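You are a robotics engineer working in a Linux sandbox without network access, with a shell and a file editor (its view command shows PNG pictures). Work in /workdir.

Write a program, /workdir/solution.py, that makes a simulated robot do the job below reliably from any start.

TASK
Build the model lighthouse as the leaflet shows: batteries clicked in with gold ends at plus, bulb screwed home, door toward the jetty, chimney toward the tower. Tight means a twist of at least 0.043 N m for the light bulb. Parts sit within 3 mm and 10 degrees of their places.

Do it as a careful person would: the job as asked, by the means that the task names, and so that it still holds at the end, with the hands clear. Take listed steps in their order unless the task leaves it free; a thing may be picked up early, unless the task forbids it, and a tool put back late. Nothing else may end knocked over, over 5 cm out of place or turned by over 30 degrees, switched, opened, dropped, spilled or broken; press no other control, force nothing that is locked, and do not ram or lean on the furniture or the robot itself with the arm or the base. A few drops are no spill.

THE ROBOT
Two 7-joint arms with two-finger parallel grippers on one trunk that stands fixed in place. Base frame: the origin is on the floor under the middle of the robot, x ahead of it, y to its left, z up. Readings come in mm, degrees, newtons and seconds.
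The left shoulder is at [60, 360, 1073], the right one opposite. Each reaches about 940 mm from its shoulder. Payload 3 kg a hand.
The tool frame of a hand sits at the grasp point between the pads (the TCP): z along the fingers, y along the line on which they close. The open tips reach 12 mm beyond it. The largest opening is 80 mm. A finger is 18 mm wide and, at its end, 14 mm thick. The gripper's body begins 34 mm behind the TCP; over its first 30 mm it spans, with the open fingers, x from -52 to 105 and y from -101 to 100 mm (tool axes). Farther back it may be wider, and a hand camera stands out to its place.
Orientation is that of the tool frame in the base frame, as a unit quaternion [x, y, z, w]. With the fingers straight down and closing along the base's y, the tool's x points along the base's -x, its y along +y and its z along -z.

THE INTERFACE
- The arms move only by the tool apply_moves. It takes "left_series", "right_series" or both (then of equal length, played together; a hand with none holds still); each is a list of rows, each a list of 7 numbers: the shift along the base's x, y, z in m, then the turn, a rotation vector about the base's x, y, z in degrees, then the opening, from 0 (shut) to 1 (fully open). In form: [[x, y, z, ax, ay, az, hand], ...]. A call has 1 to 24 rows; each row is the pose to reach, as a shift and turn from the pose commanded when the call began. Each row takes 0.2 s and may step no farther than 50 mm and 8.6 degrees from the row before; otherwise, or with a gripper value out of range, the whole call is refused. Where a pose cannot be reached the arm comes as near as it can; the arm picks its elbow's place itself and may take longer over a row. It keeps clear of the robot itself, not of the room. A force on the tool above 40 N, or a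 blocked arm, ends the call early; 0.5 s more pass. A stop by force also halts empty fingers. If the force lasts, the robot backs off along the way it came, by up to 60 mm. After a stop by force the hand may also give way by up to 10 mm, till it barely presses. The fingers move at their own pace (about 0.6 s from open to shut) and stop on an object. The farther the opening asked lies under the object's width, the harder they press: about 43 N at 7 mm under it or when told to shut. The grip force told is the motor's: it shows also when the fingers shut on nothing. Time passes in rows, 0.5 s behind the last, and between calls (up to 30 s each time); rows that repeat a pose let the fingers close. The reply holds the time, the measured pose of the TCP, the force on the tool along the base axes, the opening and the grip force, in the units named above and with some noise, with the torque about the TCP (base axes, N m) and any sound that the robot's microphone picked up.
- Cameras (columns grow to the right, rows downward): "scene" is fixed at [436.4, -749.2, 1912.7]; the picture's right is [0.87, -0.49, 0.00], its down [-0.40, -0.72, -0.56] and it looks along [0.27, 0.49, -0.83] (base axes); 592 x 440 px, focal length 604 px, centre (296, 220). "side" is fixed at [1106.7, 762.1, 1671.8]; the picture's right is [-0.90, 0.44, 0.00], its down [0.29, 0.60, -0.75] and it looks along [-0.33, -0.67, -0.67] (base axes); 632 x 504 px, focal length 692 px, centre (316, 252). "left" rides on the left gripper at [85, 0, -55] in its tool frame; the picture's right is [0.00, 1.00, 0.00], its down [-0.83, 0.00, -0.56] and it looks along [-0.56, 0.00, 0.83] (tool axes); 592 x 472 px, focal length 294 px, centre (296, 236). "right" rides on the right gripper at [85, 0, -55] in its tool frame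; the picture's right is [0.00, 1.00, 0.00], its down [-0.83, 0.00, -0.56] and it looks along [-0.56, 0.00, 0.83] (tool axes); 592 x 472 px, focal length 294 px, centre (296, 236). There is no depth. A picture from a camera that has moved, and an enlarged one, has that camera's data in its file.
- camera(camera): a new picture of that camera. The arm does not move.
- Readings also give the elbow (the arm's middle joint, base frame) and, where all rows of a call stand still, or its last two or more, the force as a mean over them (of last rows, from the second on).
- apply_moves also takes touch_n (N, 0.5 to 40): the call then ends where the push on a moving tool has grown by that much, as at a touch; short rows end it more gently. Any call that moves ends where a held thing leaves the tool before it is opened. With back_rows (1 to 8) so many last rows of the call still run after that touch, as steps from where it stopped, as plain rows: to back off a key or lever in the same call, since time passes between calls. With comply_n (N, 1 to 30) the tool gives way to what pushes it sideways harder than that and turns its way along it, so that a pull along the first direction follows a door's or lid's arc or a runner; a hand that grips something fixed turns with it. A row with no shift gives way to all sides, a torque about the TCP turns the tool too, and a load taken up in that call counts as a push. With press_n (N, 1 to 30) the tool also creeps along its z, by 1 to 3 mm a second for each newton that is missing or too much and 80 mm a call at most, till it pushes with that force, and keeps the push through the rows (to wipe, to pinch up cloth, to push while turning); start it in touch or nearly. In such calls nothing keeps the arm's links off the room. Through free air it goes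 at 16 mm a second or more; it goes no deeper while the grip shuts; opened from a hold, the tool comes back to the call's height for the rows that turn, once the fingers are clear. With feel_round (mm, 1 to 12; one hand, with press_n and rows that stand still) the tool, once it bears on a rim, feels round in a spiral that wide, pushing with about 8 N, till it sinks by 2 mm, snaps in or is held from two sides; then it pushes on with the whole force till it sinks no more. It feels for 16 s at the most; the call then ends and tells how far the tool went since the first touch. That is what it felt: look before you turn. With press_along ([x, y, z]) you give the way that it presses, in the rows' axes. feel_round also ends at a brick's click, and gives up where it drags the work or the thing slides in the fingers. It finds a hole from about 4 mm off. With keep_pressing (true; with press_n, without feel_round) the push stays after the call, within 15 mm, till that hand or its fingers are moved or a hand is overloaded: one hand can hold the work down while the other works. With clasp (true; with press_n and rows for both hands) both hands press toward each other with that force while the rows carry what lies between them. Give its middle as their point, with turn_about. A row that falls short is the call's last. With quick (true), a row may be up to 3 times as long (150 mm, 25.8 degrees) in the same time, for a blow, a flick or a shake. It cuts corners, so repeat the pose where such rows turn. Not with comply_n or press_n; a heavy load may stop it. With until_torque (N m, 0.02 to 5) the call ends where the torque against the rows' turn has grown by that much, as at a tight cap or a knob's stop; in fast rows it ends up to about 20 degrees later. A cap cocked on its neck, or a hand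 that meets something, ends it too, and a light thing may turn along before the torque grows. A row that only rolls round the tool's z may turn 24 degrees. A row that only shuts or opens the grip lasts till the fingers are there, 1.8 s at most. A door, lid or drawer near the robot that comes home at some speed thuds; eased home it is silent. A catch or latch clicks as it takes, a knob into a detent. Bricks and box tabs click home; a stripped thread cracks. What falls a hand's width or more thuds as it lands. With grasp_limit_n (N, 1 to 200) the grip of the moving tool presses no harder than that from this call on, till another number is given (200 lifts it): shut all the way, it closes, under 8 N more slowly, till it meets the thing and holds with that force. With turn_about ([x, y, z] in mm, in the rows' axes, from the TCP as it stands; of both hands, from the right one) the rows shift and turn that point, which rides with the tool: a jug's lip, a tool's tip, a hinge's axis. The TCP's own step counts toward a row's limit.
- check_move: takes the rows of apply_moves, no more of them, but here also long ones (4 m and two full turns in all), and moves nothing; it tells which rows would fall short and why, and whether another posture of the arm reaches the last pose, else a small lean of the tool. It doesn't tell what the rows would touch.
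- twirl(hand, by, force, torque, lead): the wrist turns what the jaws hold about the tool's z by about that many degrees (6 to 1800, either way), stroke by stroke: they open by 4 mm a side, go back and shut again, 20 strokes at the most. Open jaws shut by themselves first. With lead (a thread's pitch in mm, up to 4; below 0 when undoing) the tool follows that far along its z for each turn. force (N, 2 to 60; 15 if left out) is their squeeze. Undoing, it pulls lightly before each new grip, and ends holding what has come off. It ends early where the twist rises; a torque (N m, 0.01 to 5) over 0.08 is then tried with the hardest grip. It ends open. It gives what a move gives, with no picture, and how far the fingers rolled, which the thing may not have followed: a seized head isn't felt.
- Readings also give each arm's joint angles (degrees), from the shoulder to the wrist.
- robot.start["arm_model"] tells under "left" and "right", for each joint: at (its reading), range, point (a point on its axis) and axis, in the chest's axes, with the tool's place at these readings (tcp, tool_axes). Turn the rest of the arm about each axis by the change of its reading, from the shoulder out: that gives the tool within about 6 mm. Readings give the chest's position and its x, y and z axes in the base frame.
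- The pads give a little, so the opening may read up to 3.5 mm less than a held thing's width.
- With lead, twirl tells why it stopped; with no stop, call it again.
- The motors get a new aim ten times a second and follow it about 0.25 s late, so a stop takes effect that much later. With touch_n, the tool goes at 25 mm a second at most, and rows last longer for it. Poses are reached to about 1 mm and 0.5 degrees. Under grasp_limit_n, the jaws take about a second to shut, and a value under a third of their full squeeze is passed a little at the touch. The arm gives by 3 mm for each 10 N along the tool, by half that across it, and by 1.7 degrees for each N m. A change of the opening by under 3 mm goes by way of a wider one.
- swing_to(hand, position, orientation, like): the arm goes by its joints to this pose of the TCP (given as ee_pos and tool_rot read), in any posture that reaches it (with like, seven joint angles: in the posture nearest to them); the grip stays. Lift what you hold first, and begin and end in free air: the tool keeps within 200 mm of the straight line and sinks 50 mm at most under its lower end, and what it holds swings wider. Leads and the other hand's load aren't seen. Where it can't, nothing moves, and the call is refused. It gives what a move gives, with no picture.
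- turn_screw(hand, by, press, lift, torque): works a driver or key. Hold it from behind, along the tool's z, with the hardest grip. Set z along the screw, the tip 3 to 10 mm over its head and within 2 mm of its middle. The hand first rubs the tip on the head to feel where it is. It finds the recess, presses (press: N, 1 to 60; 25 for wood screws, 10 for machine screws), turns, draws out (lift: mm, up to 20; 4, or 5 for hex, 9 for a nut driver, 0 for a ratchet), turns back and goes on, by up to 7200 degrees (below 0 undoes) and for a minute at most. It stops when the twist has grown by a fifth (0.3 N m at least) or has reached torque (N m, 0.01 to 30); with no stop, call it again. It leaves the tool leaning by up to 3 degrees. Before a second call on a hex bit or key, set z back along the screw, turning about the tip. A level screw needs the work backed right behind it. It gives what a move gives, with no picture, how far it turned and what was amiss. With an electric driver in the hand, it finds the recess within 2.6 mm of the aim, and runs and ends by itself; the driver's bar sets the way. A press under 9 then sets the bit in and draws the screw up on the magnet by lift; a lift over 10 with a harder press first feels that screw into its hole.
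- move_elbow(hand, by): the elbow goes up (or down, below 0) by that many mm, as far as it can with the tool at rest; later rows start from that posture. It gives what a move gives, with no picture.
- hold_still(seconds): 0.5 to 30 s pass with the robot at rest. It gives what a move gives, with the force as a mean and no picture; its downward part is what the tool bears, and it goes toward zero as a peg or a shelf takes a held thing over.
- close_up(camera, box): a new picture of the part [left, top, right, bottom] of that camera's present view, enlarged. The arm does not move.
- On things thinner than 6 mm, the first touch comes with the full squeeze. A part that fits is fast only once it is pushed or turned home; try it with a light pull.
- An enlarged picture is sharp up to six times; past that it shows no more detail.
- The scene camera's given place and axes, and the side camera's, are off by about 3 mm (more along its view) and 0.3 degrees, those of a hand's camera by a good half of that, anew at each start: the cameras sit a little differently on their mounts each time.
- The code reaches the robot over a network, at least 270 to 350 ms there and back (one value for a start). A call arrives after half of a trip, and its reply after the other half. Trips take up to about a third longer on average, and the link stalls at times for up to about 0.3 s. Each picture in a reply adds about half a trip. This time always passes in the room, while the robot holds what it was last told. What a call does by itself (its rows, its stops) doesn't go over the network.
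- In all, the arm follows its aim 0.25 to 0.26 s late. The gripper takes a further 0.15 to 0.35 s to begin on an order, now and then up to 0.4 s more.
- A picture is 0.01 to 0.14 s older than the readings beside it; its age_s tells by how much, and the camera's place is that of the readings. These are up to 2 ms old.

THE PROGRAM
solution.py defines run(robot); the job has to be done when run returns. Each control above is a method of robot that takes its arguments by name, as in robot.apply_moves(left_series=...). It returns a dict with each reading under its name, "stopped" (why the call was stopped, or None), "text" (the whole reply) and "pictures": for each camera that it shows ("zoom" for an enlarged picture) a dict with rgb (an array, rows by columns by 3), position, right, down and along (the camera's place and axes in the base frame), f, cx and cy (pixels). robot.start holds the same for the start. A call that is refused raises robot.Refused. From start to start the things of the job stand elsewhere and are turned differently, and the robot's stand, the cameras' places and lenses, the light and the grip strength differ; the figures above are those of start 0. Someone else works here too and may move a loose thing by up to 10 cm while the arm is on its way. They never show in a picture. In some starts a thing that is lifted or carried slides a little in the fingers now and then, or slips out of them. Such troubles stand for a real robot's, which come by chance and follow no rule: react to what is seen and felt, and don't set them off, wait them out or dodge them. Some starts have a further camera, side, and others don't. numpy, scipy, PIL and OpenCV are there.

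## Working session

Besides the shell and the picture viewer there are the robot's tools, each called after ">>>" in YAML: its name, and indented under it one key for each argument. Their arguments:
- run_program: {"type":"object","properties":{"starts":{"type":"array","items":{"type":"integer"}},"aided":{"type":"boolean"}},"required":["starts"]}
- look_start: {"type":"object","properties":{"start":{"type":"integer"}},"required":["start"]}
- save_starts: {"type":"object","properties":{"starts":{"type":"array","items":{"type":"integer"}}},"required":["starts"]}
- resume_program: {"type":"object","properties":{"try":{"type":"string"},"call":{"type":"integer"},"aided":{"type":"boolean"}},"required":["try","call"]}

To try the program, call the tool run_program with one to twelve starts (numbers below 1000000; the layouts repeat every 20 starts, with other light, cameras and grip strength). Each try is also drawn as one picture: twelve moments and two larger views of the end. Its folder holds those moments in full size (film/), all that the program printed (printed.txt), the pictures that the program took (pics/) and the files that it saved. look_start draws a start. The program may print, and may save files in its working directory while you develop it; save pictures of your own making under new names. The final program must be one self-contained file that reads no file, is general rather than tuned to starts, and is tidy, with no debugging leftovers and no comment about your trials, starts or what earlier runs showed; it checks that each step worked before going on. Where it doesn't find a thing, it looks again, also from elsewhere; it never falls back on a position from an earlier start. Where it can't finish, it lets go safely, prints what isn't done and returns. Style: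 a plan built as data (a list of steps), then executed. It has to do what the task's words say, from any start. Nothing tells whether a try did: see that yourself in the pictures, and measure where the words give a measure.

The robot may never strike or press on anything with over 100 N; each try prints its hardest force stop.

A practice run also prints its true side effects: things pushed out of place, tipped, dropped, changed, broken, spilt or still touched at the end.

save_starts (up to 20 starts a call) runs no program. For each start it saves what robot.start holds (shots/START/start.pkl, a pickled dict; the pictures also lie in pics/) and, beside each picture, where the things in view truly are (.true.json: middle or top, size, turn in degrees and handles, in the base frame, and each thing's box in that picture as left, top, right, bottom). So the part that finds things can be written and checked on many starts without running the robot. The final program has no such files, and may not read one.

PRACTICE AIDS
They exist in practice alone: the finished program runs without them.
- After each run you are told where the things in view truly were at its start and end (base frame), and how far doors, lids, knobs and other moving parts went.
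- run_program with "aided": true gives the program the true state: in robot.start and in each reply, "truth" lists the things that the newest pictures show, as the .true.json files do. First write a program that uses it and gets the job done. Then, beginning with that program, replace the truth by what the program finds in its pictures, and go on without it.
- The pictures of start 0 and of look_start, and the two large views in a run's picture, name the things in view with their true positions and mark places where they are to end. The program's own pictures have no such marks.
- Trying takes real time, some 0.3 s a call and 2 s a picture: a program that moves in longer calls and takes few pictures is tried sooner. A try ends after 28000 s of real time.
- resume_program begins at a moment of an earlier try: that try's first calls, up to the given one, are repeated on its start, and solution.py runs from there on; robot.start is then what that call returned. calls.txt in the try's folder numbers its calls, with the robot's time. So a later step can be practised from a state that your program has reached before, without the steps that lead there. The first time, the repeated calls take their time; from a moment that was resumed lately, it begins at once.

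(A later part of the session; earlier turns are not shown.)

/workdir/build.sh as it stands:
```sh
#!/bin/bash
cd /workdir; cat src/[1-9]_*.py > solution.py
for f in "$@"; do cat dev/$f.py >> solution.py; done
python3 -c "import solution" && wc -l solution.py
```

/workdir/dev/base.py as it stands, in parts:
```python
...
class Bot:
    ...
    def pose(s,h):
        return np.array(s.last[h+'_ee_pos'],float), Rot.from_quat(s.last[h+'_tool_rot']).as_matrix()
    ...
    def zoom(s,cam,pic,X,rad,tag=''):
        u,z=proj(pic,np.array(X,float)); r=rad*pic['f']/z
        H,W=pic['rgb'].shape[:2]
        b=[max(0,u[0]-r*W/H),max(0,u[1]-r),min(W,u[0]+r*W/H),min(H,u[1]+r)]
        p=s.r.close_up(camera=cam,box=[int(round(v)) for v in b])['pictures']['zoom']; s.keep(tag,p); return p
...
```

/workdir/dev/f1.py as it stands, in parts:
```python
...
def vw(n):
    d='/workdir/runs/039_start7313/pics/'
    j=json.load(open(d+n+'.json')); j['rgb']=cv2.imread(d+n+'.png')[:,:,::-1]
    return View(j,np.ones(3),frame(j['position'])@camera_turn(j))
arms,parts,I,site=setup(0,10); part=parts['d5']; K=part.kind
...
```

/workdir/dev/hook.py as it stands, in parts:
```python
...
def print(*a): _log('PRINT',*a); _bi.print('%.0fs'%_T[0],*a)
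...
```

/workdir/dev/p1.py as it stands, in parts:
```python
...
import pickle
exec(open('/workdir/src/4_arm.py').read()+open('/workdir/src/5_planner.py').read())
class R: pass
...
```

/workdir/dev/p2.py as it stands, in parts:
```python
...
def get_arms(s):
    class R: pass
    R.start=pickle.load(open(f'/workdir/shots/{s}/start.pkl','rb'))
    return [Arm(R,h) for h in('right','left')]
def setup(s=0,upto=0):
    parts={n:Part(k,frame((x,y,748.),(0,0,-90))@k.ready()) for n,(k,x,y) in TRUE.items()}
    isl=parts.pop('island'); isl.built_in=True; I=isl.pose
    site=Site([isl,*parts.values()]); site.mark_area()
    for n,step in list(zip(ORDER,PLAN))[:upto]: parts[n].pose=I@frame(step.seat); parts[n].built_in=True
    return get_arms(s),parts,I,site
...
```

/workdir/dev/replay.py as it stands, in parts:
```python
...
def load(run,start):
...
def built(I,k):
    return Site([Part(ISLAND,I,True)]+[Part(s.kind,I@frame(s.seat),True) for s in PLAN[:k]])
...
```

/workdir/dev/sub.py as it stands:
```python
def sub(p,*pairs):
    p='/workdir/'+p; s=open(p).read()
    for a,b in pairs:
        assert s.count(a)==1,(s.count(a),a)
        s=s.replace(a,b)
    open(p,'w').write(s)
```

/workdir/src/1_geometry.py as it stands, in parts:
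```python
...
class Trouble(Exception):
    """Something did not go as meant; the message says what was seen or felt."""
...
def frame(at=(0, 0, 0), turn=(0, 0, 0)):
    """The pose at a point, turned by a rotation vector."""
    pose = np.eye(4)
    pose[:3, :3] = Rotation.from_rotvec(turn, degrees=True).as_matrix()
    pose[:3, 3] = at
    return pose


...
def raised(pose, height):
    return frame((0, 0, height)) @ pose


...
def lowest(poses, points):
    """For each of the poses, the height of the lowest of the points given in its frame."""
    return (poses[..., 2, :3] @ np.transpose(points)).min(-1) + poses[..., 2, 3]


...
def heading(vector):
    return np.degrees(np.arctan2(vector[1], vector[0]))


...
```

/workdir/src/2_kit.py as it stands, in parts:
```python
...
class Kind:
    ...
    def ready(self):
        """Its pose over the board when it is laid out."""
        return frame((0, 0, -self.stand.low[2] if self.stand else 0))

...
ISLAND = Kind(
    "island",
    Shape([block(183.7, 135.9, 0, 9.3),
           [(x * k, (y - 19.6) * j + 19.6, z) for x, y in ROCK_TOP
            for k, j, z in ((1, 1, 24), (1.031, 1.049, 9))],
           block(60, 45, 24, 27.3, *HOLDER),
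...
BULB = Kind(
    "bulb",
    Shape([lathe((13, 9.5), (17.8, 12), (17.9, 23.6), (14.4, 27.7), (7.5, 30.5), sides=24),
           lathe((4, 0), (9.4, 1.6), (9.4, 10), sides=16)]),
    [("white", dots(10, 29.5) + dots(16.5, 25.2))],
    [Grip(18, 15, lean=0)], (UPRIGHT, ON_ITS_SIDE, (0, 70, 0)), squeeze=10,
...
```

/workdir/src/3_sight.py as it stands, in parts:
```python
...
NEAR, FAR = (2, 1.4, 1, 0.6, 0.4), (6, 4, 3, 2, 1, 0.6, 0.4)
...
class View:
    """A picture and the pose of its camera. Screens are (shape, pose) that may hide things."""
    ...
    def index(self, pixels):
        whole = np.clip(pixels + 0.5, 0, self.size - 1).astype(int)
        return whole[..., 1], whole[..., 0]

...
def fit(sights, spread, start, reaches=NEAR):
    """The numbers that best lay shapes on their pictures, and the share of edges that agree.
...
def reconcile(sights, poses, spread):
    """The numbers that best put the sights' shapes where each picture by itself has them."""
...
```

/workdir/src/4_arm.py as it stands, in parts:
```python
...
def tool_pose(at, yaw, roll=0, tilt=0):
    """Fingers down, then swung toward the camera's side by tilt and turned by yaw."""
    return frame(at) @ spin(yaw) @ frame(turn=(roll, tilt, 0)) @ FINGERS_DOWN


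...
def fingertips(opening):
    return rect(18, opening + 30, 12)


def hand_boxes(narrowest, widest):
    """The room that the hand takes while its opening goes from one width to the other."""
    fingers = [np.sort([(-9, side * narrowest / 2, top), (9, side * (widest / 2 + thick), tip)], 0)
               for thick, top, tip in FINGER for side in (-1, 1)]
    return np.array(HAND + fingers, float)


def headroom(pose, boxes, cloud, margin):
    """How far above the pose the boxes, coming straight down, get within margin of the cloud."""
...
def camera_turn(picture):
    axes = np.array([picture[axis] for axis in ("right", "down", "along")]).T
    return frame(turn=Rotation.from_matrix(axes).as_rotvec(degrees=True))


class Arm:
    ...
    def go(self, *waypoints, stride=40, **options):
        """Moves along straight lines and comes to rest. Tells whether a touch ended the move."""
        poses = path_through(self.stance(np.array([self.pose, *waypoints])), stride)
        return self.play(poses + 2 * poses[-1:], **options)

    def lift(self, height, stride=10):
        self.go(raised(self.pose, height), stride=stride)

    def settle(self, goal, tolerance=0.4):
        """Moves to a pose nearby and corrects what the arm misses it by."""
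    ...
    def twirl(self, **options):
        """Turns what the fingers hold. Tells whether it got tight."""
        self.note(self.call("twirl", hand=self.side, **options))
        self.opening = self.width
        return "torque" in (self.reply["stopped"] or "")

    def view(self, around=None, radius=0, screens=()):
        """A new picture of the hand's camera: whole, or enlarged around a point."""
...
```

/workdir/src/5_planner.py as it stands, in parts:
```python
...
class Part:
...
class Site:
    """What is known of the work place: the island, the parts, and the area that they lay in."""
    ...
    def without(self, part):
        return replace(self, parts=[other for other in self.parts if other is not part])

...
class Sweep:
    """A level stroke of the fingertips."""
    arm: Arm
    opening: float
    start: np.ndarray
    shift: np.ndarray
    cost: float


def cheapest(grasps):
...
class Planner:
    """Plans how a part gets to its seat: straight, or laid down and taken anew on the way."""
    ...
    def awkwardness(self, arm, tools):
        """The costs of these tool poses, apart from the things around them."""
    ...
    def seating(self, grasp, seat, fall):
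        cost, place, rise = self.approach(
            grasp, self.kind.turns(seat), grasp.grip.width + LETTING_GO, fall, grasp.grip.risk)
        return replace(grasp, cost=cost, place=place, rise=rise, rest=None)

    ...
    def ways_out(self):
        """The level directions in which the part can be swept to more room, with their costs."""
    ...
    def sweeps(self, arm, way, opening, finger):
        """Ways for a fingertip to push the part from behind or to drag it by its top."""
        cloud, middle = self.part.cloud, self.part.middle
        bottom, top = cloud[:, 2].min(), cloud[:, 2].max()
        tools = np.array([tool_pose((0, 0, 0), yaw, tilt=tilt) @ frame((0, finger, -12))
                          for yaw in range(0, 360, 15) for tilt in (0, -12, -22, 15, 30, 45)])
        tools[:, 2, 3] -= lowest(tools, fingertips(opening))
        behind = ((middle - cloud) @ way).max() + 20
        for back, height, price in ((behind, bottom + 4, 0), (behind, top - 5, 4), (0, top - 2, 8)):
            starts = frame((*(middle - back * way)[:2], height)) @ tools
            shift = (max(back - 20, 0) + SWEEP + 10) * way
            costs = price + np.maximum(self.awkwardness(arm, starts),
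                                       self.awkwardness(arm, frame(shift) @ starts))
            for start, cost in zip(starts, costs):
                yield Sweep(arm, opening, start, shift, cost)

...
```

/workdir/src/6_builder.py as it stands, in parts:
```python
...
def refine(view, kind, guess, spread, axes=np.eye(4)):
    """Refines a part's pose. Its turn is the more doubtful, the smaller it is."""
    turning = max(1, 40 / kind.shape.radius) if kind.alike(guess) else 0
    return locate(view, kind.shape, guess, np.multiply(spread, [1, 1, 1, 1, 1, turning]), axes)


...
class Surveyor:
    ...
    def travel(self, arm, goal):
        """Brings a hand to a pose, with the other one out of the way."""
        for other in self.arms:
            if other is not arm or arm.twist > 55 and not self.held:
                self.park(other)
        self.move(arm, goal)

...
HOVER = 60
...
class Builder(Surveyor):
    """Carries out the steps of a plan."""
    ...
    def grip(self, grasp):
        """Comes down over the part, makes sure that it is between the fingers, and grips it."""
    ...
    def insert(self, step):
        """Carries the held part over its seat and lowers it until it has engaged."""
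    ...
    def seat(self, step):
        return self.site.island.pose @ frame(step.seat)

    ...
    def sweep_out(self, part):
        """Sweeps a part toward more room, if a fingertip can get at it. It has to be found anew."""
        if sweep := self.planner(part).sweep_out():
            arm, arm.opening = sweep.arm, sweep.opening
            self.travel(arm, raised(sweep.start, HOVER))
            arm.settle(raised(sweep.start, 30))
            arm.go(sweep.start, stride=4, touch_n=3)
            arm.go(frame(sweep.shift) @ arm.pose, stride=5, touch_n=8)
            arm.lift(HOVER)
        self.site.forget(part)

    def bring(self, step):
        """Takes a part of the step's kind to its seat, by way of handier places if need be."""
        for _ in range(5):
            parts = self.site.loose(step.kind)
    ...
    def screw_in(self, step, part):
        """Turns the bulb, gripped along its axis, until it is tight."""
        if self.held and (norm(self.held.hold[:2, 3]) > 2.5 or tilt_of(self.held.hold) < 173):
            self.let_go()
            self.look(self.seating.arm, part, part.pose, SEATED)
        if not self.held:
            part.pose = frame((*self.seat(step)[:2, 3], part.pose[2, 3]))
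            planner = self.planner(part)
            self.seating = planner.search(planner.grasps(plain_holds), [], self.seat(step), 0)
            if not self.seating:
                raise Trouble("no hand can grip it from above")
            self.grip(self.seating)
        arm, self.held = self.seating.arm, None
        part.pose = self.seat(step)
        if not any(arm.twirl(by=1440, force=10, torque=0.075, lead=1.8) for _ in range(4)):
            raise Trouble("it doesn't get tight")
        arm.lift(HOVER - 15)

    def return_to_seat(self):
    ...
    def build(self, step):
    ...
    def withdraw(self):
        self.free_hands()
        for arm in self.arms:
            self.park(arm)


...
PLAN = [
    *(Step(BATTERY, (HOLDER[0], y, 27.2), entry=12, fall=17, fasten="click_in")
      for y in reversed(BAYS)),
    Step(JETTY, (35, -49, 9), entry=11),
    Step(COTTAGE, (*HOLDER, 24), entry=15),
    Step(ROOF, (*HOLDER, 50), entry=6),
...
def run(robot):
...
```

```bash
cd /workdir && cp -r src backup/src_v7 && python3 - <<'E'
import sys; sys.path.insert(0,'dev')
from sub import sub
sub('src/5_planner.py',
('''    shift: np.ndarray
    cost: float
''','''    shift: np.ndarray
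    drags: bool     # whether they bear on the part's top, instead of pushing it from behind
    cost: float
'''),
('''yield Sweep(arm, opening, start, shift, cost)''','''yield Sweep(arm, opening, start, shift, back == 0, cost)'''))
sub('src/6_builder.py',
('''            arm, arm.opening = sweep.arm, sweep.opening
            self.travel(arm, raised(sweep.start, HOVER))
            arm.settle(raised(sweep.start, 30))
            arm.go(sweep.start, stride=4, touch_n=3)
            arm.go(frame(sweep.shift) @ arm.pose, stride=5, touch_n=8)
            arm.lift(HOVER)
''','''            arm, arm.opening = sweep.arm, sweep.opening
            self.shunned.append((arm, sweep.start))
            self.travel(arm, raised(sweep.start, HOVER))
            arm.settle(raised(sweep.start, 30))
            if not sweep.drags:
                arm.go(sweep.start, stride=4, touch_n=3)
                arm.go(frame(sweep.shift) @ arm.pose, stride=5, touch_n=8)
            elif arm.go(raised(sweep.start, -12), stride=2, touch_n=3):
                arm.go(frame(sweep.shift) @ arm.pose, stride=3, press_n=3, press_along=[0, 0, -1])
            arm.lift(HOVER)
'''),
('''        """Turns the bulb, gripped along its axis, until it is tight."""''',
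 '''        """Turns the bulb, gripped along its axis, until two tries in a row find it tight.

        The fingers sink with the thread. They are raised between tries, since rubbing on the
        gallery would feel like tightness.
        """'''),
('''        part.pose = self.seat(step)
        if not any(arm.twirl(by=1440, force=10, torque=0.075, lead=1.8) for _ in range(4)):
            raise Trouble("it doesn't get tight")
        arm.lift(HOVER - 15)
''','''        part.pose, was_tight = self.seat(step), False
        clear = self.seat(step)[2, 3] + self.seating.grip.low + 15
        for _ in range(8):
            tight = arm.twirl(by=600, force=10, torque=0.075, lead=1.8)
            if tight and was_tight:
                arm.lift(HOVER - 15)
                return
            was_tight = tight
            arm.lift(clear - arm.pose[2, 3])
        raise Trouble("it doesn't get tight")
'''))
E
grep -n "shunned" src/6_builder.py; ./build.sh hook; python3 - <<'E'
import subprocess
print(subprocess.run("awk 'length>100' /workdir/src/*.py",shell=True,capture_output=True,text=True).stdout)
E
```

```text
61:        self.shunned = []       # (arm, tool pose) of this step's picks that failed
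303:        return Planner(site or self.site, self.arms, part, self.shunned)
309:        self.shunned.append((arm, grasp.tool(grasp.pick)))
328:        self.shunned.pop()
421:            self.shunned.append((arm, sweep.start))
537:        self.seating, self.shunned = None, []
1947 solution.py
```

>>> save_starts:
  starts: [7313]

```text
shots/7313: start.pkl, pics/000_scene.true.json, pics/000_right.true.json, pics/000_left.true.json, pics/000_side.true.json
```

```bash
cd /workdir/dev && sed -i "s/# (arm, tool pose) of this step's picks that failed/# (arm, tool pose) of this step's sweeps and failed picks/" ../src/6_builder.py && cat > h1.py <<'E'
from p2 import *
import json,glob
d='/workdir/runs/039_start7313/pics/'
arms=get_arms(7313); st=pickle.load(open('/workdir/shots/7313/start.pkl','rb'))
Z=sorted(glob.glob(d+'*zoom.png'))[1:11]; print([z[-12:] for z in Z])
island=frame((740,-120,748),(0,0,-90)); sights=[]
def moved(x): return island@frame(x[:3],(0,0,x[3]))
def correction(x,arm): return frame(*x[4:].reshape(2,2,3)[arms.index(arm)])
def place(arm,view,x): return inv(view.pose@correction(x,arm))@moved(x)
for k,z in enumerate(Z):
    arm=arms[1] if k<5 else arms[0]
    j=json.load(open(z[:-3]+'json')); j['rgb']=cv2.imread(z)[:,:,::-1]
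    v=View(j,arm.gains,frame(j['position'])@camera_turn(j)); sights.append((v,ISLAND.shape,partial(place,arm,v)))
spread=np.array([10,10,10,3]+2*[2,2,2,.4,.4,.4])
poses=[refine(v,ISLAND,island,(7,7,8,1,1,3))[0] for v,*_ in sights]
x,q=fit(sights,spread,reconcile(sights,poses,spread),FAR); print(q,x,moved(x)[:3,3])
open('res7313.py','w').write(f'''

_LENS={[ (a.lens@correction(x,a)).tolist() for a in arms]}
_MOUNT={[a.mounting.tolist() for a in arms]}
_MODEL={ {s:dict(point=np.array(st['arm_model'][s]['point']).tolist()) for s in ('left','right')} }
_ISL={moved(x).tolist()}
def _run(robot):
    robot.start=dict(robot.start,arm_model=_MODEL,pictures={{s:robot.camera(camera=s)['pictures'][s] for s in('left','right')}})
    b=Builder(robot,PLAN)
    for a,l,m in zip(b.arms,_LENS,_MOUNT): a.lens=np.array(l); a.mounting=np.array(m); a.opening=a.width
    b.site=Site([Part(ISLAND,np.array(_ISL),True)],((656,-436),(883,199)))
    for step in PLAN[:10]:
        b.built[step]=Part(step.kind,b.seat(step),True); b.site.parts.append(b.built[step])
    b.site.stands=[(BULB,frame((695,-415,b.site.floor))@BULB.ready())]
    for step in PLAN[10:13]: b.build(step)
    print('done'); b.withdraw()
''')
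_,_,_,s=setup(0); print(s.area)
E
python3 h1.py; cd .. && echo "ATTEMPTS=4" > dev/att.py && ./build.sh hook res7313 att
```

```text
['014_zoom.png', '017_zoom.png', '020_zoom.png', '023_zoom.png', '025_zoom.png', '033_zoom.png', '035_zoom.png', '038_zoom.png', '041_zoom.png', '043_zoom.png']
0.56443 [ 0.2 -1.1 -0.3 -0.  -2.9 -1.4  0.5  0.2 -0.  -0.2  0.3  2.   3.9 -0.2  0.1 -0.3] [ 738.9 -120.2  747.7]
(array([ 667. , -427.9]), array([882.9, 198.2]))
1964 solution.py
```

```bash
cd /workdir && wc -l solution.py && tail -22 solution.py | cut -c1-160
```

```text
1964 solution.py
            for u in view.outline(kind.shape,inv(view.pose)@pose)[1]: cv2.circle(im,tuple(np.round(u*16).astype(int).tolist()),14,(255,0,255),-1,cv2.LINE_AA,4)
        ims.append(cv2.resize(im,(400,320)))
    _N[0]+=1; cv2.imwrite('o%03d.jpg'%_N[0],np.hstack(ims))
    _log('  TRI',_N[0],kind.name,len(views),'q%.2f'%q,pose[:3,3],'d',off[:3,3],turn_between(np.eye(4),off))
    return pose,q


_LENS=[[[0.0012007612170164992, -0.8285417403973147, -0.5599260152840638, 87.01744342477825], [0.9999976403700552, 0.002008552631028178, -0.0008276295372563672,
_MOUNT=[[[-0.001522239067878544, 0.9999983758706732, -0.0009649063349496364, 0.0], [-0.8267967517419696, -0.0018013430285312919, -0.5624978990824947, 0.0], [-0.
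_MODEL={'left': {'point': [[60.0, 360.0, 0.0], [60.0, 360.0, 0.0], [44.5, 364.1, 315.6], [121.5, 334.9, 319.8], [480.1, 199.7, 233.6], [480.1, 199.7, 233.6], [5
_ISL=[[-0.0006764051507132314, 0.99999977123801, 0.0, 738.895193738111], [-0.99999977123801, -0.0006764051507132314, 0.0, -120.23605548477039], [0.0, 0.0, 1.0, 
def _run(robot):
    robot.start=dict(robot.start,arm_model=_MODEL,pictures={s:robot.camera(camera=s)['pictures'][s] for s in('left','right')})
    b=Builder(robot,PLAN)
    for a,l,m in zip(b.arms,_LENS,_MOUNT): a.lens=np.array(l); a.mounting=np.array(m); a.opening=a.width
    b.site=Site([Part(ISLAND,np.array(_ISL),True)],((656,-436),(883,199)))
    for step in PLAN[:10]:
        b.built[step]=Part(step.kind,b.seat(step),True); b.site.parts.append(b.built[step])
    b.site.stands=[(BULB,frame((695,-415,b.site.floor))@BULB.ready())]
    for step in PLAN[10:13]: b.build(step)
    print('done'); b.withdraw()
ATTEMPTS=4
```

>>> resume_program:
  try: "039_start7313"
  call: 387

```text
start 7313: the program crashed; ended at 1305 s after 104 calls; force stops 0; side effects: none; picture: runs/043_start7313/film.png
truly, at the start (base frame, mm): cottage middle [845.0, -290.0, 764.0], turned -90.0 degrees; cottage roof middle [755.0, -292.0, 768.0], turned -90.0 degrees; chimney middle [687.0, -355.0, 761.0], turned -90.0 degrees; jetty middle [683.0, -280.0, 754.0], turned -90.0 degrees; widest tower drum middle [850.0, 95.0, 760.0], turned -90.0 degrees; wide tower drum middle [760.0, 30.0, 760.0], turned -90.0 degrees; middling tower drum middle [825.0, 170.0, 760.0], turned -90.0 degrees; narrow tower drum middle [760.0, 108.0, 760.0], turned -90.0 degrees; narrowest tower drum middle [747.0, 175.0, 760.0], turned -90.0 degrees; gallery middle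 [850.0, 8.0, 755.0], turned -90.0 degrees; lantern middle [840.0, -390.0, 765.0], turned -90.0 degrees; lantern dome middle [765.0, -392.0, 766.0], turned -90.0 degrees; battery middle [690.0, 130.0, 756.0], turned -90.0 degrees; battery middle [690.0, 40.0, 756.0], turned -90.0 degrees; light bulb middle [695.0, -415.0, 766.0], turned -90.0 degrees; orange t-shirt middle [717.0, 315.0, 765.0]
truly, at the end (base frame, mm): cottage middle [760.0, -161.0, 788.0], turned -90.0 degrees; cottage roof middle [759.0, -162.0, 818.0], turned -90.0 degrees; chimney middle [759.0, -144.0, 841.0], turned -89.0 degrees; jetty middle [692.0, -154.0, 763.0], turned -90.0 degrees; widest tower drum middle [760.0, -68.0, 784.0], turned -71.0 degrees; wide tower drum middle [760.0, -69.0, 808.0], turned -80.0 degrees; middling tower drum middle [761.0, -68.0, 832.0], turned -141.0 degrees; narrow tower drum middle [761.0, -68.0, 856.0], turned -171.0 degrees; narrowest tower drum middle [813.0, -18.0, 765.0], turned -38.0 degrees; gallery middle [687.0, 90.0, 758.0], turned 16.0 degrees; lantern middle [840.0, -390.0, 765.0], turned -90.0 degrees; lantern dome middle [765.0, -392.0, 766.0], turned -90.0 degrees; battery middle [772.0, -162.0, 782.0], turned -90.0 degrees; light bulb middle [695.0, -415.0, 766.0], turned -90.0 degrees; model island middle [740.0, -120.0, 825.0], turned -90.0 degrees; lighthouse board middle [765.0, -120.0, 750.0], turned -90.0 degrees
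1009s narrowest drum, attempt 1: no hand can take it from where it lies to its seat
1093s narrowest drum, attempt 2: no hand can take it from where it lies to its seat
1182s narrowest drum, attempt 3: no hand can take it from where it lies to its seat
1304s narrowest drum, attempt 4: the left arm hasn't got near its aim
Traceback (most recent call last):
  File "solution.py", line 1934, in run
    try: _run(_Spy(robot))
         ~~~~^^^^^^^^^^^^^
  File "solution.py", line 1962, in _run
    for step in PLAN[10:13]: b.build(step)
                             ~~~~~~~^^^^^^
  File "solution.py", line 1791, in build
    raise Trouble(f"gave up on the {step.kind.name}")
<run_path>.Trouble: gave up on the narrowest drum
```

```bash
cd /workdir && cp backup/solution_run039.py solution.py && grep -E "sweep_out|PRINT|PLAN|TRI|LOC.*(narrowest|gallery)|set_down|let_go|grip" runs/043_start7313/log.txt | cut -c1-260 | head -90; tail -25 runs/043_start7313/log.txt | cut -c1-260
```

```text
932/6   LOC 2 identify gallery q0.84 c0.97 [855.2   8.2 747.7] d [-0.6  1.5  0. ] [ 0. -0.  0.] 0.6s
932/10   LOC 7 identify narrowest drum q0.33 c1.00 [816.  -18.7 747.7] d [0.3 0.6 0. ] [-0. -0.  0.] 0.3s
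932/10   LOC 8 identify narrowest drum q0.65 c1.00 [812.8 -21.8 747.3] d [-0.6 -0.1 -0.9] [-11.7  11.3   0. ] 0.2s
932/10   LOC 9 identify narrowest drum q0.33 c0.80 [792.4 -34.2 791. ] d [-0.2  0.7  0. ] [-0.  -0.   1.7] 0.2s
932/10   LOC 10 identify narrowest drum q0.34 c0.85 [792.6 -34.1 791.4] d [-0.   0.9  0.6] [-0.3 -0.8  1.5] 0.5s
932/10   LOC 11 identify narrowest drum q0.42 c1.00 [796.6 -19.5 767. ] d [1.2 2.  0. ] [-0.   0.  -6.3] 0.2s
932/10   LOC 12 identify narrowest drum q0.39 c1.00 [796.  -20.4 768.5] d [0.9 1.5 1.2] [ 0.3  1.1 -3.9] 0.2s
932/10   LOC 13 identify narrowest drum q0.42 c0.84 [810.5 -31.5 771.7] d [-1.2 -0.2 -0. ] [ 0. -0. -0.] 0.2s
932/10   LOC 14 identify narrowest drum q0.38 c0.84 [811.1 -30.9 772.7] d [-0.6  0.9  1. ] [2. 0. 0.] 0.2s
932/10   LOC 15 identify narrowest drum q0.37 c1.00 [795.2 -25.1 776. ] d [0.4 1.5 0. ] [ 0.   0.  -0.5] 0.2s
932/10   LOC 16 identify narrowest drum q0.35 c0.85 [795.  -26.  776.2] d [0.2 0.4 0.4] [-0.3 -0.7 -1. ] 0.2s
932/10   LOC 17 identify narrowest drum q0.34 c1.00 [816.  -18.7 747.7] d [2.2 0.6 0. ] [-0. -0.  0.] 0.2s
932/10   LOC 18 identify narrowest drum q0.65 c1.00 [812.6 -22.1 747.8] d [ 1.2 -0.3 -0.4] [-11.8  11.4   0. ] 0.2s
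932/10   LOC 19 identify narrowest drum q0.34 c1.00 [809.5 -35.6 795.7] d [3.8 5.7 0. ] [-0.  0.  0.] 0.5s
932/10   LOC 20 identify narrowest drum q0.37 c0.80 [806.8 -41.4 795.8] d [ 0.1 -0.2  0.2] [-0.6  5.   0. ] 0.3s
932/10   LOC 21 identify narrowest drum q0.80 c1.00 [811.8 -23.8 750.6] d [-0.6 -1.5  2.7] [-0.9  1.3  0.5] 0.3s
932/10   LOC 22 identify narrowest drum q0.83 c1.00 [811.5 -24.6 752.2] d [-0.9 -2.3  0.3] [-17.    1.8   8.4] 0.2s
932/10   LOC 23 identify narrowest drum q1.00 c1.00 [811.1 -25.6 753.6] d [-1.2 -3.2  1.7] [ -6.6 -12.1  10.9] 0.2s
932/10   LOC 24 identify narrowest drum q0.99 c1.00 [811.  -25.9 753.9] d [-1.2 -3.4  1.9] [  8.5 -12.4   4.2] 0.2s
932/10   LOC 25 identify narrowest drum q1.00 c1.00 [811.1 -25.9 753.9] d [-1.2 -3.4  1.9] [14.6 -0.6 -5.8] 0.2s
932/10   LOC 26 identify narrowest drum q0.99 c1.00 [811.2 -25.6 753.6] d [-1.1 -3.2  1.6] [ 6.5 14.  -9.5] 0.3s
932/10   LOC 27 identify narrowest drum q0.82 c1.00 [811.7 -24.4 751.7] d [-0.7 -2.1 -0.1] [-9.8 16.3 -0. ] 0.4s
963/14   LOC 28 identify narrowest drum q0.99 c1.00 [808.5 -23.8 753.6] d [-2.6  1.8 -0. ] [-0.  -0.   0.5] 0.4s
963/14   LOC 29 identify narrowest drum q0.40 c0.88 [804.3 -19.  771.7] d [ 1.5 -0.7  0. ] [-0.  0. -0.] 0.6s
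963/14   LOC 30 identify narrowest drum q0.43 c0.88 [804.1 -18.8 772.9] d [ 1.4 -0.9  1.2] [-2.4 -0.7 -0. ] 0.3s
963/14   LOC 31 identify narrowest drum q0.36 c0.97 [814.1 -20.8 747.7] d [-0.7 -0.5 -0. ] [ 0. -0.  0.] 0.3s
963/14   LOC 32 identify narrowest drum q0.99 c1.00 [809.3 -24.  752.1] d [-2.9 -1.   3.8] [-13.1  12.5   0. ] 0.3s
963/14   LOC 33 identify narrowest drum q0.32 c0.95 [803.6  -8.3 767. ] d [-1.   0.4 -0. ] [-0.  -0.   2.1] 0.3s
963/14   LOC 34 identify narrowest drum q0.36 c1.00 [805.   -8.6 768.5] d [0.4 0.1 1. ] [2.5 0.3 2.2] 0.3s
963/14   LOC 35 identify narrowest drum q0.41 c0.40 [760.6 -42.4 776. ] d [-0.4 -0.3 -0. ] [-0. -0. -0.] 0.2s
963/14   LOC 36 identify narrowest drum q0.45 c0.40 [760.2 -42.7 776.4] d [-0.6 -0.7 -0. ] [-1.8  0.2 -1.3] 0.3s
963/14   TRI 37 narrowest drum 2 q0.58 [811.1 -25.8 754.1] d [-0.2 -0.3  0.4] [-0.2 -0.2  0. ]
963/14   TRI 38 narrowest drum 2 q0.61 [808.9 -24.  752.8] d [-0.6 -0.1  0.6] [-0.4  0.5 -0. ]
990/18     mv l settle<sweep_out [809.3 -12.5 823.  105.4  -0.2  44.9] F [0.2, 0.4, -0.5] w 0.1 J [9, 66, 22, 64, 35, 32, 93]
992/19     mv l settle<sweep_out [810.2 -13.  822.9 105.    0.3  45.1] F [-0.2, 0.4, -0.4] w 0.1 J [9, 67, 23, 63, 34, 33, 93]
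993/20     mv l settle<sweep_out [808.6 -13.1 824.  104.8  -0.3  44.9] F [0.3, 0.0, -0.3] w 0.1 J [9, 66, 23, 64, 35, 32, 92]
994/21     mv l settle<sweep_out [809.4 -12.2 822.9 104.9   0.3  44.8] F [0.7, 0.6, 0.7] w 0.1 J [9, 66, 22, 63, 34, 33, 93]
996/22     mv l settle<sweep_out [810.  -13.1 823.8 105.2  -0.   45. ] F [0.1, 0.6, 0.2] w 0.1 J [9, 66, 22, 64, 35, 32, 93]
998/23     mv l settle<sweep_out [809.8 -13.3 823.9 105.2   0.1  45. ] F [-0.6, 0.3, 0.4] w 0.1 J [9, 66, 22, 64, 35, 32, 93]
1002/24     mv l sweep_out<bring [809.4 -12.9 794.9 104.8   0.1  45. ] F [-0.9, 0.1, 0.4] w 0.1 J [10, 70, 23, 60, 34, 32, 91] stopped in row 16 (left hand): the force on the tool changed by as much as was asked; the commanded pose now lies on the row's line, 
1006/25     mv l sweep_out<bring [789.9  33.  772.1 104.8   0.1  45. ] F [0.2, 1.0, 0.5] w 0.1 J [3, 67, 26, 72, 38, 28, 83]
1009/26     mv l lift<sweep_out [789.8  32.7 833.4 104.8   0.1  45. ] F [-0.2, -0.3, 1.3] w 0.1 J [2, 59, 25, 77, 38, 30, 86]
1009/26 PRINT narrowest drum, attempt 1: no hand can take it from where it lies to its seat
1026/34   LOC 40 identify gallery q0.85 c0.97 [855.2   8.3 747.7] d [ 0.2 -0.   0. ] [ 0. -0.  0.] 0.5s
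1026/37   LOC 43 identify narrowest drum q0.32 c1.00 [816.1 -18.4 747.7] d [ 1.2 -0.7 -0. ] [-0.  0.  0.] 0.3s
1026/37   LOC 44 identify narrowest drum q0.60 c1.00 [813.3 -20.9 746.4] d [ 0.7 -0.9 -1.7] [-11.3  11.    0. ] 0.2s
1026/37   LOC 45 identify narrowest drum q0.38 c1.00 [795.2 -24.7 776. ] d [1.2 4.1 0. ] [-0.  -0.  -0.6] 0.2s
1026/37   LOC 46 identify narrowest drum q0.38 c1.00 [795.  -25.4 778.5] d [1.  3.2 2.3] [ 0.1  0.5 -1.5] 0.5s
1026/37   LOC 47 identify narrowest drum q0.49 c1.00 [809.4 -33.4 767. ] d [1.4 1.1 0. ] [-0.  -0.  -4.2] 0.3s
1026/37   LOC 48 identify narrowest drum q0.43 c1.00 [809.5 -34.  768.3] d [1.2 0.5 0.6] [-3.1  1.3 -2.8] 0.3s
1026/37   LOC 49 identify narrowest drum q0.40 c0.84 [810.8 -31.3 771.7] d [-0.1 -1.7 -0. ] [ 0. -0.  0.] 0.3s
1026/37   LOC 50 identify narrowest drum q0.42 c0.84 [811.5 -30.4 771.7] d [ 0.3 -0.5 -0. ] [1.4 1.5 0. ] 0.3s
1026/37   LOC 51 identify narrowest drum q0.35 c0.76 [788.  -45.6 791. ] d [ 0.2 -0.3 -0. ] [0.  0.  1.7] 0.3s
1026/37   LOC 52 identify narrowest drum q0.40 c0.70 [786.  -48.9 788.5] d [-1.7 -3.2 -2.7] [0.  0.4 3.7] 0.3s
1026/37   LOC 53 identify narrowest drum q0.32 c1.00 [816.3 -18.4 747.7] d [1.4 1.3 0. ] [-0. -0.  0.] 0.3s
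1026/37   LOC 54 identify narrowest drum q0.69 c1.00 [812.8 -22.2 748.5] d [ 0.2 -0.1  0.2] [-11.9  11.6  -0. ] 0.5s
1026/37   LOC 55 identify narrowest drum q0.34 c1.00 [809.7 -35.5 795.7] d [4.8 6.1 0. ] [-0. -0.  0.] 0.3s
1026/37   LOC 56 identify narrowest drum q0.36 c0.95 [809.  -38.1 800.4] d [4.3 3.4 4.6] [-0.5 -1.4  0. ] 0.3s
1026/37   LOC 57 identify narrowest drum q0.93 c1.00 [811.8 -24.3 751.9] d [-0.7 -1.9  3.3] [-1.   1.3  0.5] 0.3s
1026/37   LOC 58 identify narrowest drum q0.99 c1.00 [811.7 -24.6 752.7] d [-0.8 -2.3  0.2] [-17.1   1.6   8.1] 0.3s
1026/37   LOC 59 identify narrowest drum q0.99 c1.00 [811.4 -25.1 753.3] d [-1.  -2.7  0.7] [ -6.8 -12.4   9.9] 0.3s
1026/37   LOC 60 identify narrowest drum q0.99 c1.00 [811.4 -25.5 753.8] d [-1.1 -3.   1.2] [  8.5 -12.7   3.8] 0.3s
1026/37   LOC 61 identify narrowest drum q0.99 c1.00 [811.4 -25.6 753.9] d [-1.1 -3.   1.3] [14.6 -1.1 -6.4] 0.5s
1026/37   LOC 62 identify narrowest drum q0.99 c1.00 [811.6 -25.4 753.7] d [-1.  -2.9  1.1] [ 6.6 13.9 -9.1] 0.3s
1026/37   LOC 63 identify narrowest drum q0.99 c1.00 [811.8 -24.7 752.9] d [-0.9 -2.4  0.3] [-10.   16.5  -0. ] 0.3s
1055/41   LOC 64 identify narrowest drum q0.77 c1.00 [811.2 -28.8 752.9] d [-0.7 -4.   0. ] [-0.  -0.   1.8] 0.4s
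1055/41   LOC 65 identify narrowest drum q0.33 c1.00 [814.  -26.2 771.7] d [-0.4  0.4 -0. ] [-0. -0. -0.] 0.3s
1055/41   LOC 66 identify narrowest drum q0.36 c1.00 [814.3 -26.5 771.4] d [-0.4 -0.5 -0.3] [-3.1  1.5 -0. ] 0.3s
1055/41   LOC 67 identify narrowest drum q0.37 c1.00 [803.  -19.5 767. ] d [ 0.9 -0.9  0. ] [0.  0.  4.9] 0.2s
1055/41   LOC 68 identify narrowest drum q0.32 c1.00 [802.2 -18.7 767.9] d [ 0.  -0.2  0.7] [0.6 0.8 4. ] 0.2s
1055/41   LOC 69 identify narrowest drum q0.35 c0.94 [818.5 -24.1 747.7] d [2.1 0.5 0. ] [0. 0. 0.] 0.3s
1055/41   LOC 70 identify narrowest drum q0.99 c1.00 [810.5 -28.3 754. ] d [-3.3 -0.9  5.7] [-13.4  12.5  -0. ] 0.3s
1055/41   LOC 71 identify narrowest drum q0.64 c0.50 [758.5 -51.4 776. ] d [-0.6 -0.8  0. ] [-0.  -0.   0.6] 0.5s
1055/41   LOC 72 identify narrowest drum q0.66 c0.50 [757.9 -51.3 776.7] d [-0.5 -0.8  0.4] [-1.2 -0.2 -3.1] 0.2s
1055/41   LOC 73 identify narrowest drum q0.64 c0.46 [763.1 -46.7 791. ] d [-0.6 -6.2  0. ] [  0.   -0.  -13.7] 0.3s
1055/41   LOC 74 identify narrowest drum q0.52 c0.46 [762.4 -43.3 794.1] d [-1.5 -2.8  1.9] [ -5.5   1.8 -12.7] 0.3s
1055/41   TRI 75 narrowest drum 2 q0.63 [811.5 -25.3 753.7] d [-0.5 -0.8  0.6] [-0.5  0.5  0. ]
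1055/41   TRI 76 narrowest drum 2 q0.65 [810.1 -28.  754.8] d [-0.6  0.1  0.7] [-0.4  0.5  0. ]
1076/43     mv l settle<sweep_out [ 767.3   -8.   825.3 -104.9   -0.1  -22.2] F [0.1, -0.2, 0.2] w 80.0 J [6, 70, 32, 54, -9, 59, -82]
1078/44     mv l settle<sweep_out [ 768.1   -8.7  824.2 -104.9   -0.1  -22.2] F [0.2, 0.9, 0.0] w 80.0 J [7, 70, 32, 53, -9, 59, -82]
1079/45     mv l settle<sweep_out [ 768.8   -9.5  825.4 -105.     0.2  -21.8] F [-0.8, -0.4, -0.8] w 80.0 J [7, 70, 32, 53, -10, 59, -82]
1080/46     mv l settle<sweep_out [ 768.2   -8.6  824.4 -104.9   -0.1  -22.2] F [0.0, -0.7, -0.2] w 80.0 J [7, 70, 32, 53, -9, 59, -82]
1085/47     mv l sweep_out<bring [ 770.5   -8.5  791.2 -104.9   -0.1  -22.2] F [-0.6, -0.3, 0.9] w 80.0 J [8, 74, 31, 49, -9, 58, -83] stopped in row 19 (left hand): the force on the tool changed by as much as was asked; the commanded pose now lies on the row'
1090/48     mv l sweep_out<bring [ 750.5   37.2  776.2 -104.9   -0.1  -22.2] F [-0.2, 0.6, -0.1] w 80.0 J [0, 67, 32, 68, -9, 49, -85]
1093/49     mv l lift<sweep_out [ 751.1   37.7  836.1 -104.9   -0.1  -22.2] F [0.4, 0.3, 0.0] w 80.0 J [-1, 61, 33, 71, -8, 53, -84]
1093/49 PRINT narrowest drum, attempt 2: no hand can take it from where it lies to its seat
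1109/57   LOC 78 identify gallery q0.83 c0.97 [855.3   8.4 747.7] d [0.4 0.2 0. ] [ 0. -0.  0.] 0.5s
1109/60   LOC 81 identify narrowest drum q0.33 c0.94 [816.6 -10.4 747.7] d [1.8 3.4 0. ] [-0.  0.  0.] 0.6s
1109/60   LOC 82 identify narrowest drum q0.76 c1.00 [813.6 -17.4 748.3] d [ 0.3 -0.6  0.1] [-14.5   7.    0. ] 0.6s
1109/60   LOC 83 identify narrowest drum q0.43 c1.00 [795.8 -15.5 767. ] d [-0.1  1.6  0. ] [-0.  -0.  -0.4] 0.3s
1265/95     mv l set_opening<grip<_c [ 860.4   31.2  772.2 -210.     0.2   33.3] F [-0.5, 0.5, 2.1] w 4.6 J [8, 80, 26, 51, -33, 22, -176]
1275/96     mv l move<travel [ 731.2  115.7  792.1 -123.4   -0.2   33.1] F [-0.7, 0.2, 0.2] w 4.3 J [41, 53, -20, 87, -26, 42, -74]
1278/97     mv l move<travel [663.7  87.7 790.  -90.3  -0.2  32.9] F [0.6, 0.6, -0.8] w 4.3 J [46, 54, -19, 82, -14, 64, -51]
1280/98     mv l set_down<bring [664.8  88.7 779.1 -89.7   0.2  33.3] F [0.3, -0.1, -0.4] w 4.2 J [45, 55, -19, 81, -14, 64, -50] stopped in row 6 (left hand): the force on the tool changed by as much as was asked; the commanded pose now lies on the row's line
1282/99     mv l set_opening<let_go<set_down [664.9  88.6 779.2 -89.7   0.2  33.3] F [0.3, 0.4, 0.9] w 13.3 J [45, 55, -19, 81, -14, 64, -50]
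1284/100     mv l lift<let_go [665.   88.4 824.3 -89.7   0.2  33.3] F [-0.4, 0.0, -0.9] w 13.3 J [46, 50, -19, 83, -15, 67, -51]
1284/101   LOC 135 set_down gallery q0.62 c0.96 [685.8  86.9 747.7] d [-2.2 -5.1  0. ] [ 0. -0.  0.] 0.4s
1284/101   LOC 136 set_down gallery q0.85 c0.96 [685.8  88.4 749.9] d [-2.2 -4.1  2.1] [ 3.9 -0.3  0. ] 0.2s
1284/101 PLAN narrowest drum left 36.3 cost 24.8 rise 0.0 [ 815.5  -14.5  778.7 -245.6   14.3   48.8] [ 759.1  -68.2  892.7 -160.     0.    36. ] seat
1302/102     mv l move<travel [ 695.5   47.6  835.1 -220.2   12.1   46.2] F [0.8, -0.2, -0.1] w 44.3 J [-11, 62, 38, 78, -164, -16, -54]
1304/103     mv l move<travel [ 729.4   29.7  836.5 -227.4   12.4   47.2] F [0.4, -0.3, -0.4] w 44.3 J [-1, 73, 33, 50, -162, -33, -58] left hand out of reach, approached as far as the arm can: row 2 (row 2: joint 5, 6 at its end (1 is at the shoulder); short 
1304/104   LOC 137 grip narrowest drum q0.84 c0.97 [809.3 -18.3 755. ] d [-2.6  3.2 -0. ] [-0.   0.  -5.2] 0.6s
1304/104 PRINT narrowest drum, attempt 4: the left arm hasn't got near its aim
1304/104 Traceback (most recent call last):
  File "solution.py", line 1934, in run
    try: _run(_Spy(robot))
         ~~~~^^^^^^^^^^^^^
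  File "solution.py", line 1962, in _run
    for step in PLAN[10:13]: b.build(step)
                             ~~~~~~~^^^^^^
  File "solution.py", line 1791, in build
    raise Trouble(f"gave up on the {step.kind.name}")
<run_path>.Trouble: gave up on the narrowest drum

1304/104 cpu 133
```

```bash
cd /workdir/dev && cat > f4.py <<'E'
from p2 import *
arms,parts,I,site=setup(0,10); part=parts['d5']; K=part.kind
part.pose=pickle.load(open('f1.pkl','rb'))
P=Planner(site.without(parts['gallery']),arms,part); P2=Planner(site,arms,part)
print([(round(heading(w)),round(c,1)) for w,c in P.ways_out()])
cloud,middle=part.cloud,part.middle; bottom,top=cloud[:,2].min(),cloud[:,2].max()
t=time.process_time()
for way,price in P.ways_out():
  out=[]
  for arm in arms[1:]:
    for opening,finger in ((0,0),(80,47),(80,-47)):
        spec=[(yaw,roll,tilt) for yaw in range(0,360,15) for tilt in (0,-12,-22,15,30,45,58) for roll in ((0,-20,20) if not finger else (0,-15,15))]
        tools=np.array([tool_pose((0,0,0),*s)@frame((0,finger,-12)) for s in spec])
        tools[:,2,3]-=lowest(tools,fingertips(opening))
        r=((middle-cloud)@way).max(); boxes=hand_boxes(opening,opening)
        for back in (r+4,r+10,r+20):
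          for h in (bottom+4,top-12,top-6):
            st=frame((*(middle-back*way)[:2],h))@tools; shift=(back+20)*way
            c=np.maximum(P.awkwardness(arm,st),P.awkwardness(arm,frame(shift)@st))
            for s,cc,sp in zip(st,c,spec):
                if cc<np.inf and headroom(s,boxes,P.cloud,2)<=0 and headroom(s,boxes,cloud,1)<=0 and all(headroom(frame(sh*shift)@s,boxes,P.cloud,2)<=0 for sh in (.33,.66,1)):
                    g=all(headroom(frame(sh*shift)@s,boxes,P2.cloud,2)<=0 for sh in (0,.5,1))
                    out.append((round(cc,1),opening,finger,sp,round(back-r),round(h),g))
  print(round(heading(way)),len(out),*sorted(out)[:6],sep='\n    ',flush=True)
print(time.process_time()-t)
E
timeout 200 python3 f4.py
```

```text
[(0, np.float64(33.6)), (22, np.float64(26.8)), (45, np.float64(22.0)), (68, np.float64(20.0)), (90, np.float64(21.2)), (112, np.float64(25.6)), (135, np.float64(32.8)), (-45, np.float64(49.7)), (-22, np.float64(41.5))]
0
    68
    (np.float64(4.8), 80, 47, (90, 0, 58), 10, 775, True)
    (np.float64(4.8), 80, 47, (90, 0, 58), 20, 775, True)
    (np.float64(5.2), 80, -47, (255, 15, -22), 4, 775, True)
    (np.float64(5.2), 80, -47, (255, 15, -22), 10, 775, True)
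    (np.float64(5.2), 80, -47, (255, 15, -22), 20, 775, True)
    (np.float64(5.3), 80, -47, (255, 15, -22), 4, 769, True)
22
    42
    (np.float64(4.5), 80, 47, (90, 0, 58), 10, 775, True)
    (np.float64(5.0), 80, -47, (240, 15, -12), 4, 775, True)
    (np.float64(5.1), 80, -47, (240, 15, -12), 4, 769, True)
    (np.float64(5.1), 80, 47, (90, 0, 58), 10, 769, True)
    (np.float64(5.7), 80, 47, (90, -15, 58), 4, 769, True)
    (np.float64(5.7), 80, 47, (90, -15, 58), 4, 775, True)
45
    25
    (np.float64(4.0), 80, 47, (90, 0, 58), 10, 775, True)
    (np.float64(5.5), 80, 47, (75, -15, 45), 4, 775, True)
    (np.float64(5.5), 80, 47, (75, -15, 45), 10, 775, True)
    (np.float64(5.6), 80, 47, (75, -15, 45), 4, 769, True)
    (np.float64(5.6), 80, 47, (75, -15, 45), 10, 769, True)
    (np.float64(5.7), 80, 47, (90, -15, 58), 4, 769, True)
68
    24
    (np.float64(5.3), 80, -47, (225, 15, -12), 4, 775, True)
    (np.float64(5.5), 80, 47, (45, -15, 15), 4, 775, True)
    (np.float64(5.6), 80, 47, (45, -15, 15), 4, 769, True)
    (np.float64(5.7), 80, 47, (60, -15, 30), 4, 775, True)
    (np.float64(5.7), 80, 47, (90, -15, 58), 4, 775, True)
    (np.float64(5.7), 80, 47, (90, -15, 58), 10, 775, True)
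90
    11
    (np.float64(5.0), 80, -47, (210, 15, 0), 4, 775, True)
    (np.float64(5.1), 80, -47, (210, 15, 0), 4, 769, True)
    (np.float64(5.1), 80, 47, (30, -15, 0), 4, 769, True)
    (np.float64(5.1), 80, 47, (30, -15, 0), 4, 775, True)
    (np.float64(5.7), 80, 47, (90, -15, 58), 4, 775, True)
    (np.float64(6.6), 80, 47, (75, -15, 58), 4, 775, True)
112
    10
    (np.float64(5.6), 80, -47, (210, 15, 0), 4, 775, True)
    (np.float64(5.7), 80, -47, (210, 15, 0), 4, 769, True)
    (np.float64(5.7), 80, 47, (30, -15, 0), 4, 775, True)
    (np.float64(5.8), 80, 47, (30, -15, 0), 4, 769, True)
    (np.float64(6.0), 80, -47, (210, 15, 0), 10, 775, True)
    (np.float64(6.1), 80, -47, (210, 15, 0), 10, 769, True)
135
    13
    (np.float64(6.0), 80, -47, (210, 15, 0), 4, 775, True)
    (np.float64(6.1), 80, -47, (210, 15, 0), 4, 769, True)
    (np.float64(6.1), 80, 47, (30, -15, 0), 4, 769, True)
    (np.float64(6.1), 80, 47, (30, -15, 0), 4, 775, True)
    (np.float64(6.9), 80, -47, (240, 15, -22), 4, 775, True)
    (np.float64(7.0), 80, -47, (225, 15, -12), 4, 775, True)
-45
    57
    (np.float64(4.6), 80, -47, (225, 15, 0), 4, 775, True)
    (np.float64(4.6), 80, -47, (225, 15, 0), 10, 775, True)
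    (np.float64(4.6), 80, -47, (225, 15, 0), 20, 775, True)
    (np.float64(4.7), 80, 47, (90, 0, 58), 4, 775, True)
    (np.float64(4.7), 80, 47, (90, 0, 58), 10, 775, True)
    (np.float64(4.7), 80, 47, (90, 0, 58), 20, 775, True)
-22
    60
    (np.float64(4.7), 80, -47, (225, 15, 0), 4, 775, True)
    (np.float64(4.7), 80, -47, (225, 15, 0), 10, 775, True)
    (np.float64(4.7), 80, -47, (225, 15, 0), 20, 775, True)
    (np.float64(4.8), 80, -47, (225, 15, 0), 4, 769, True)
    (np.float64(4.8), 80, -47, (225, 15, 0), 10, 769, True)
    (np.float64(4.8), 80, 47, (90, 0, 58), 4, 775, True)
35.904792489
```

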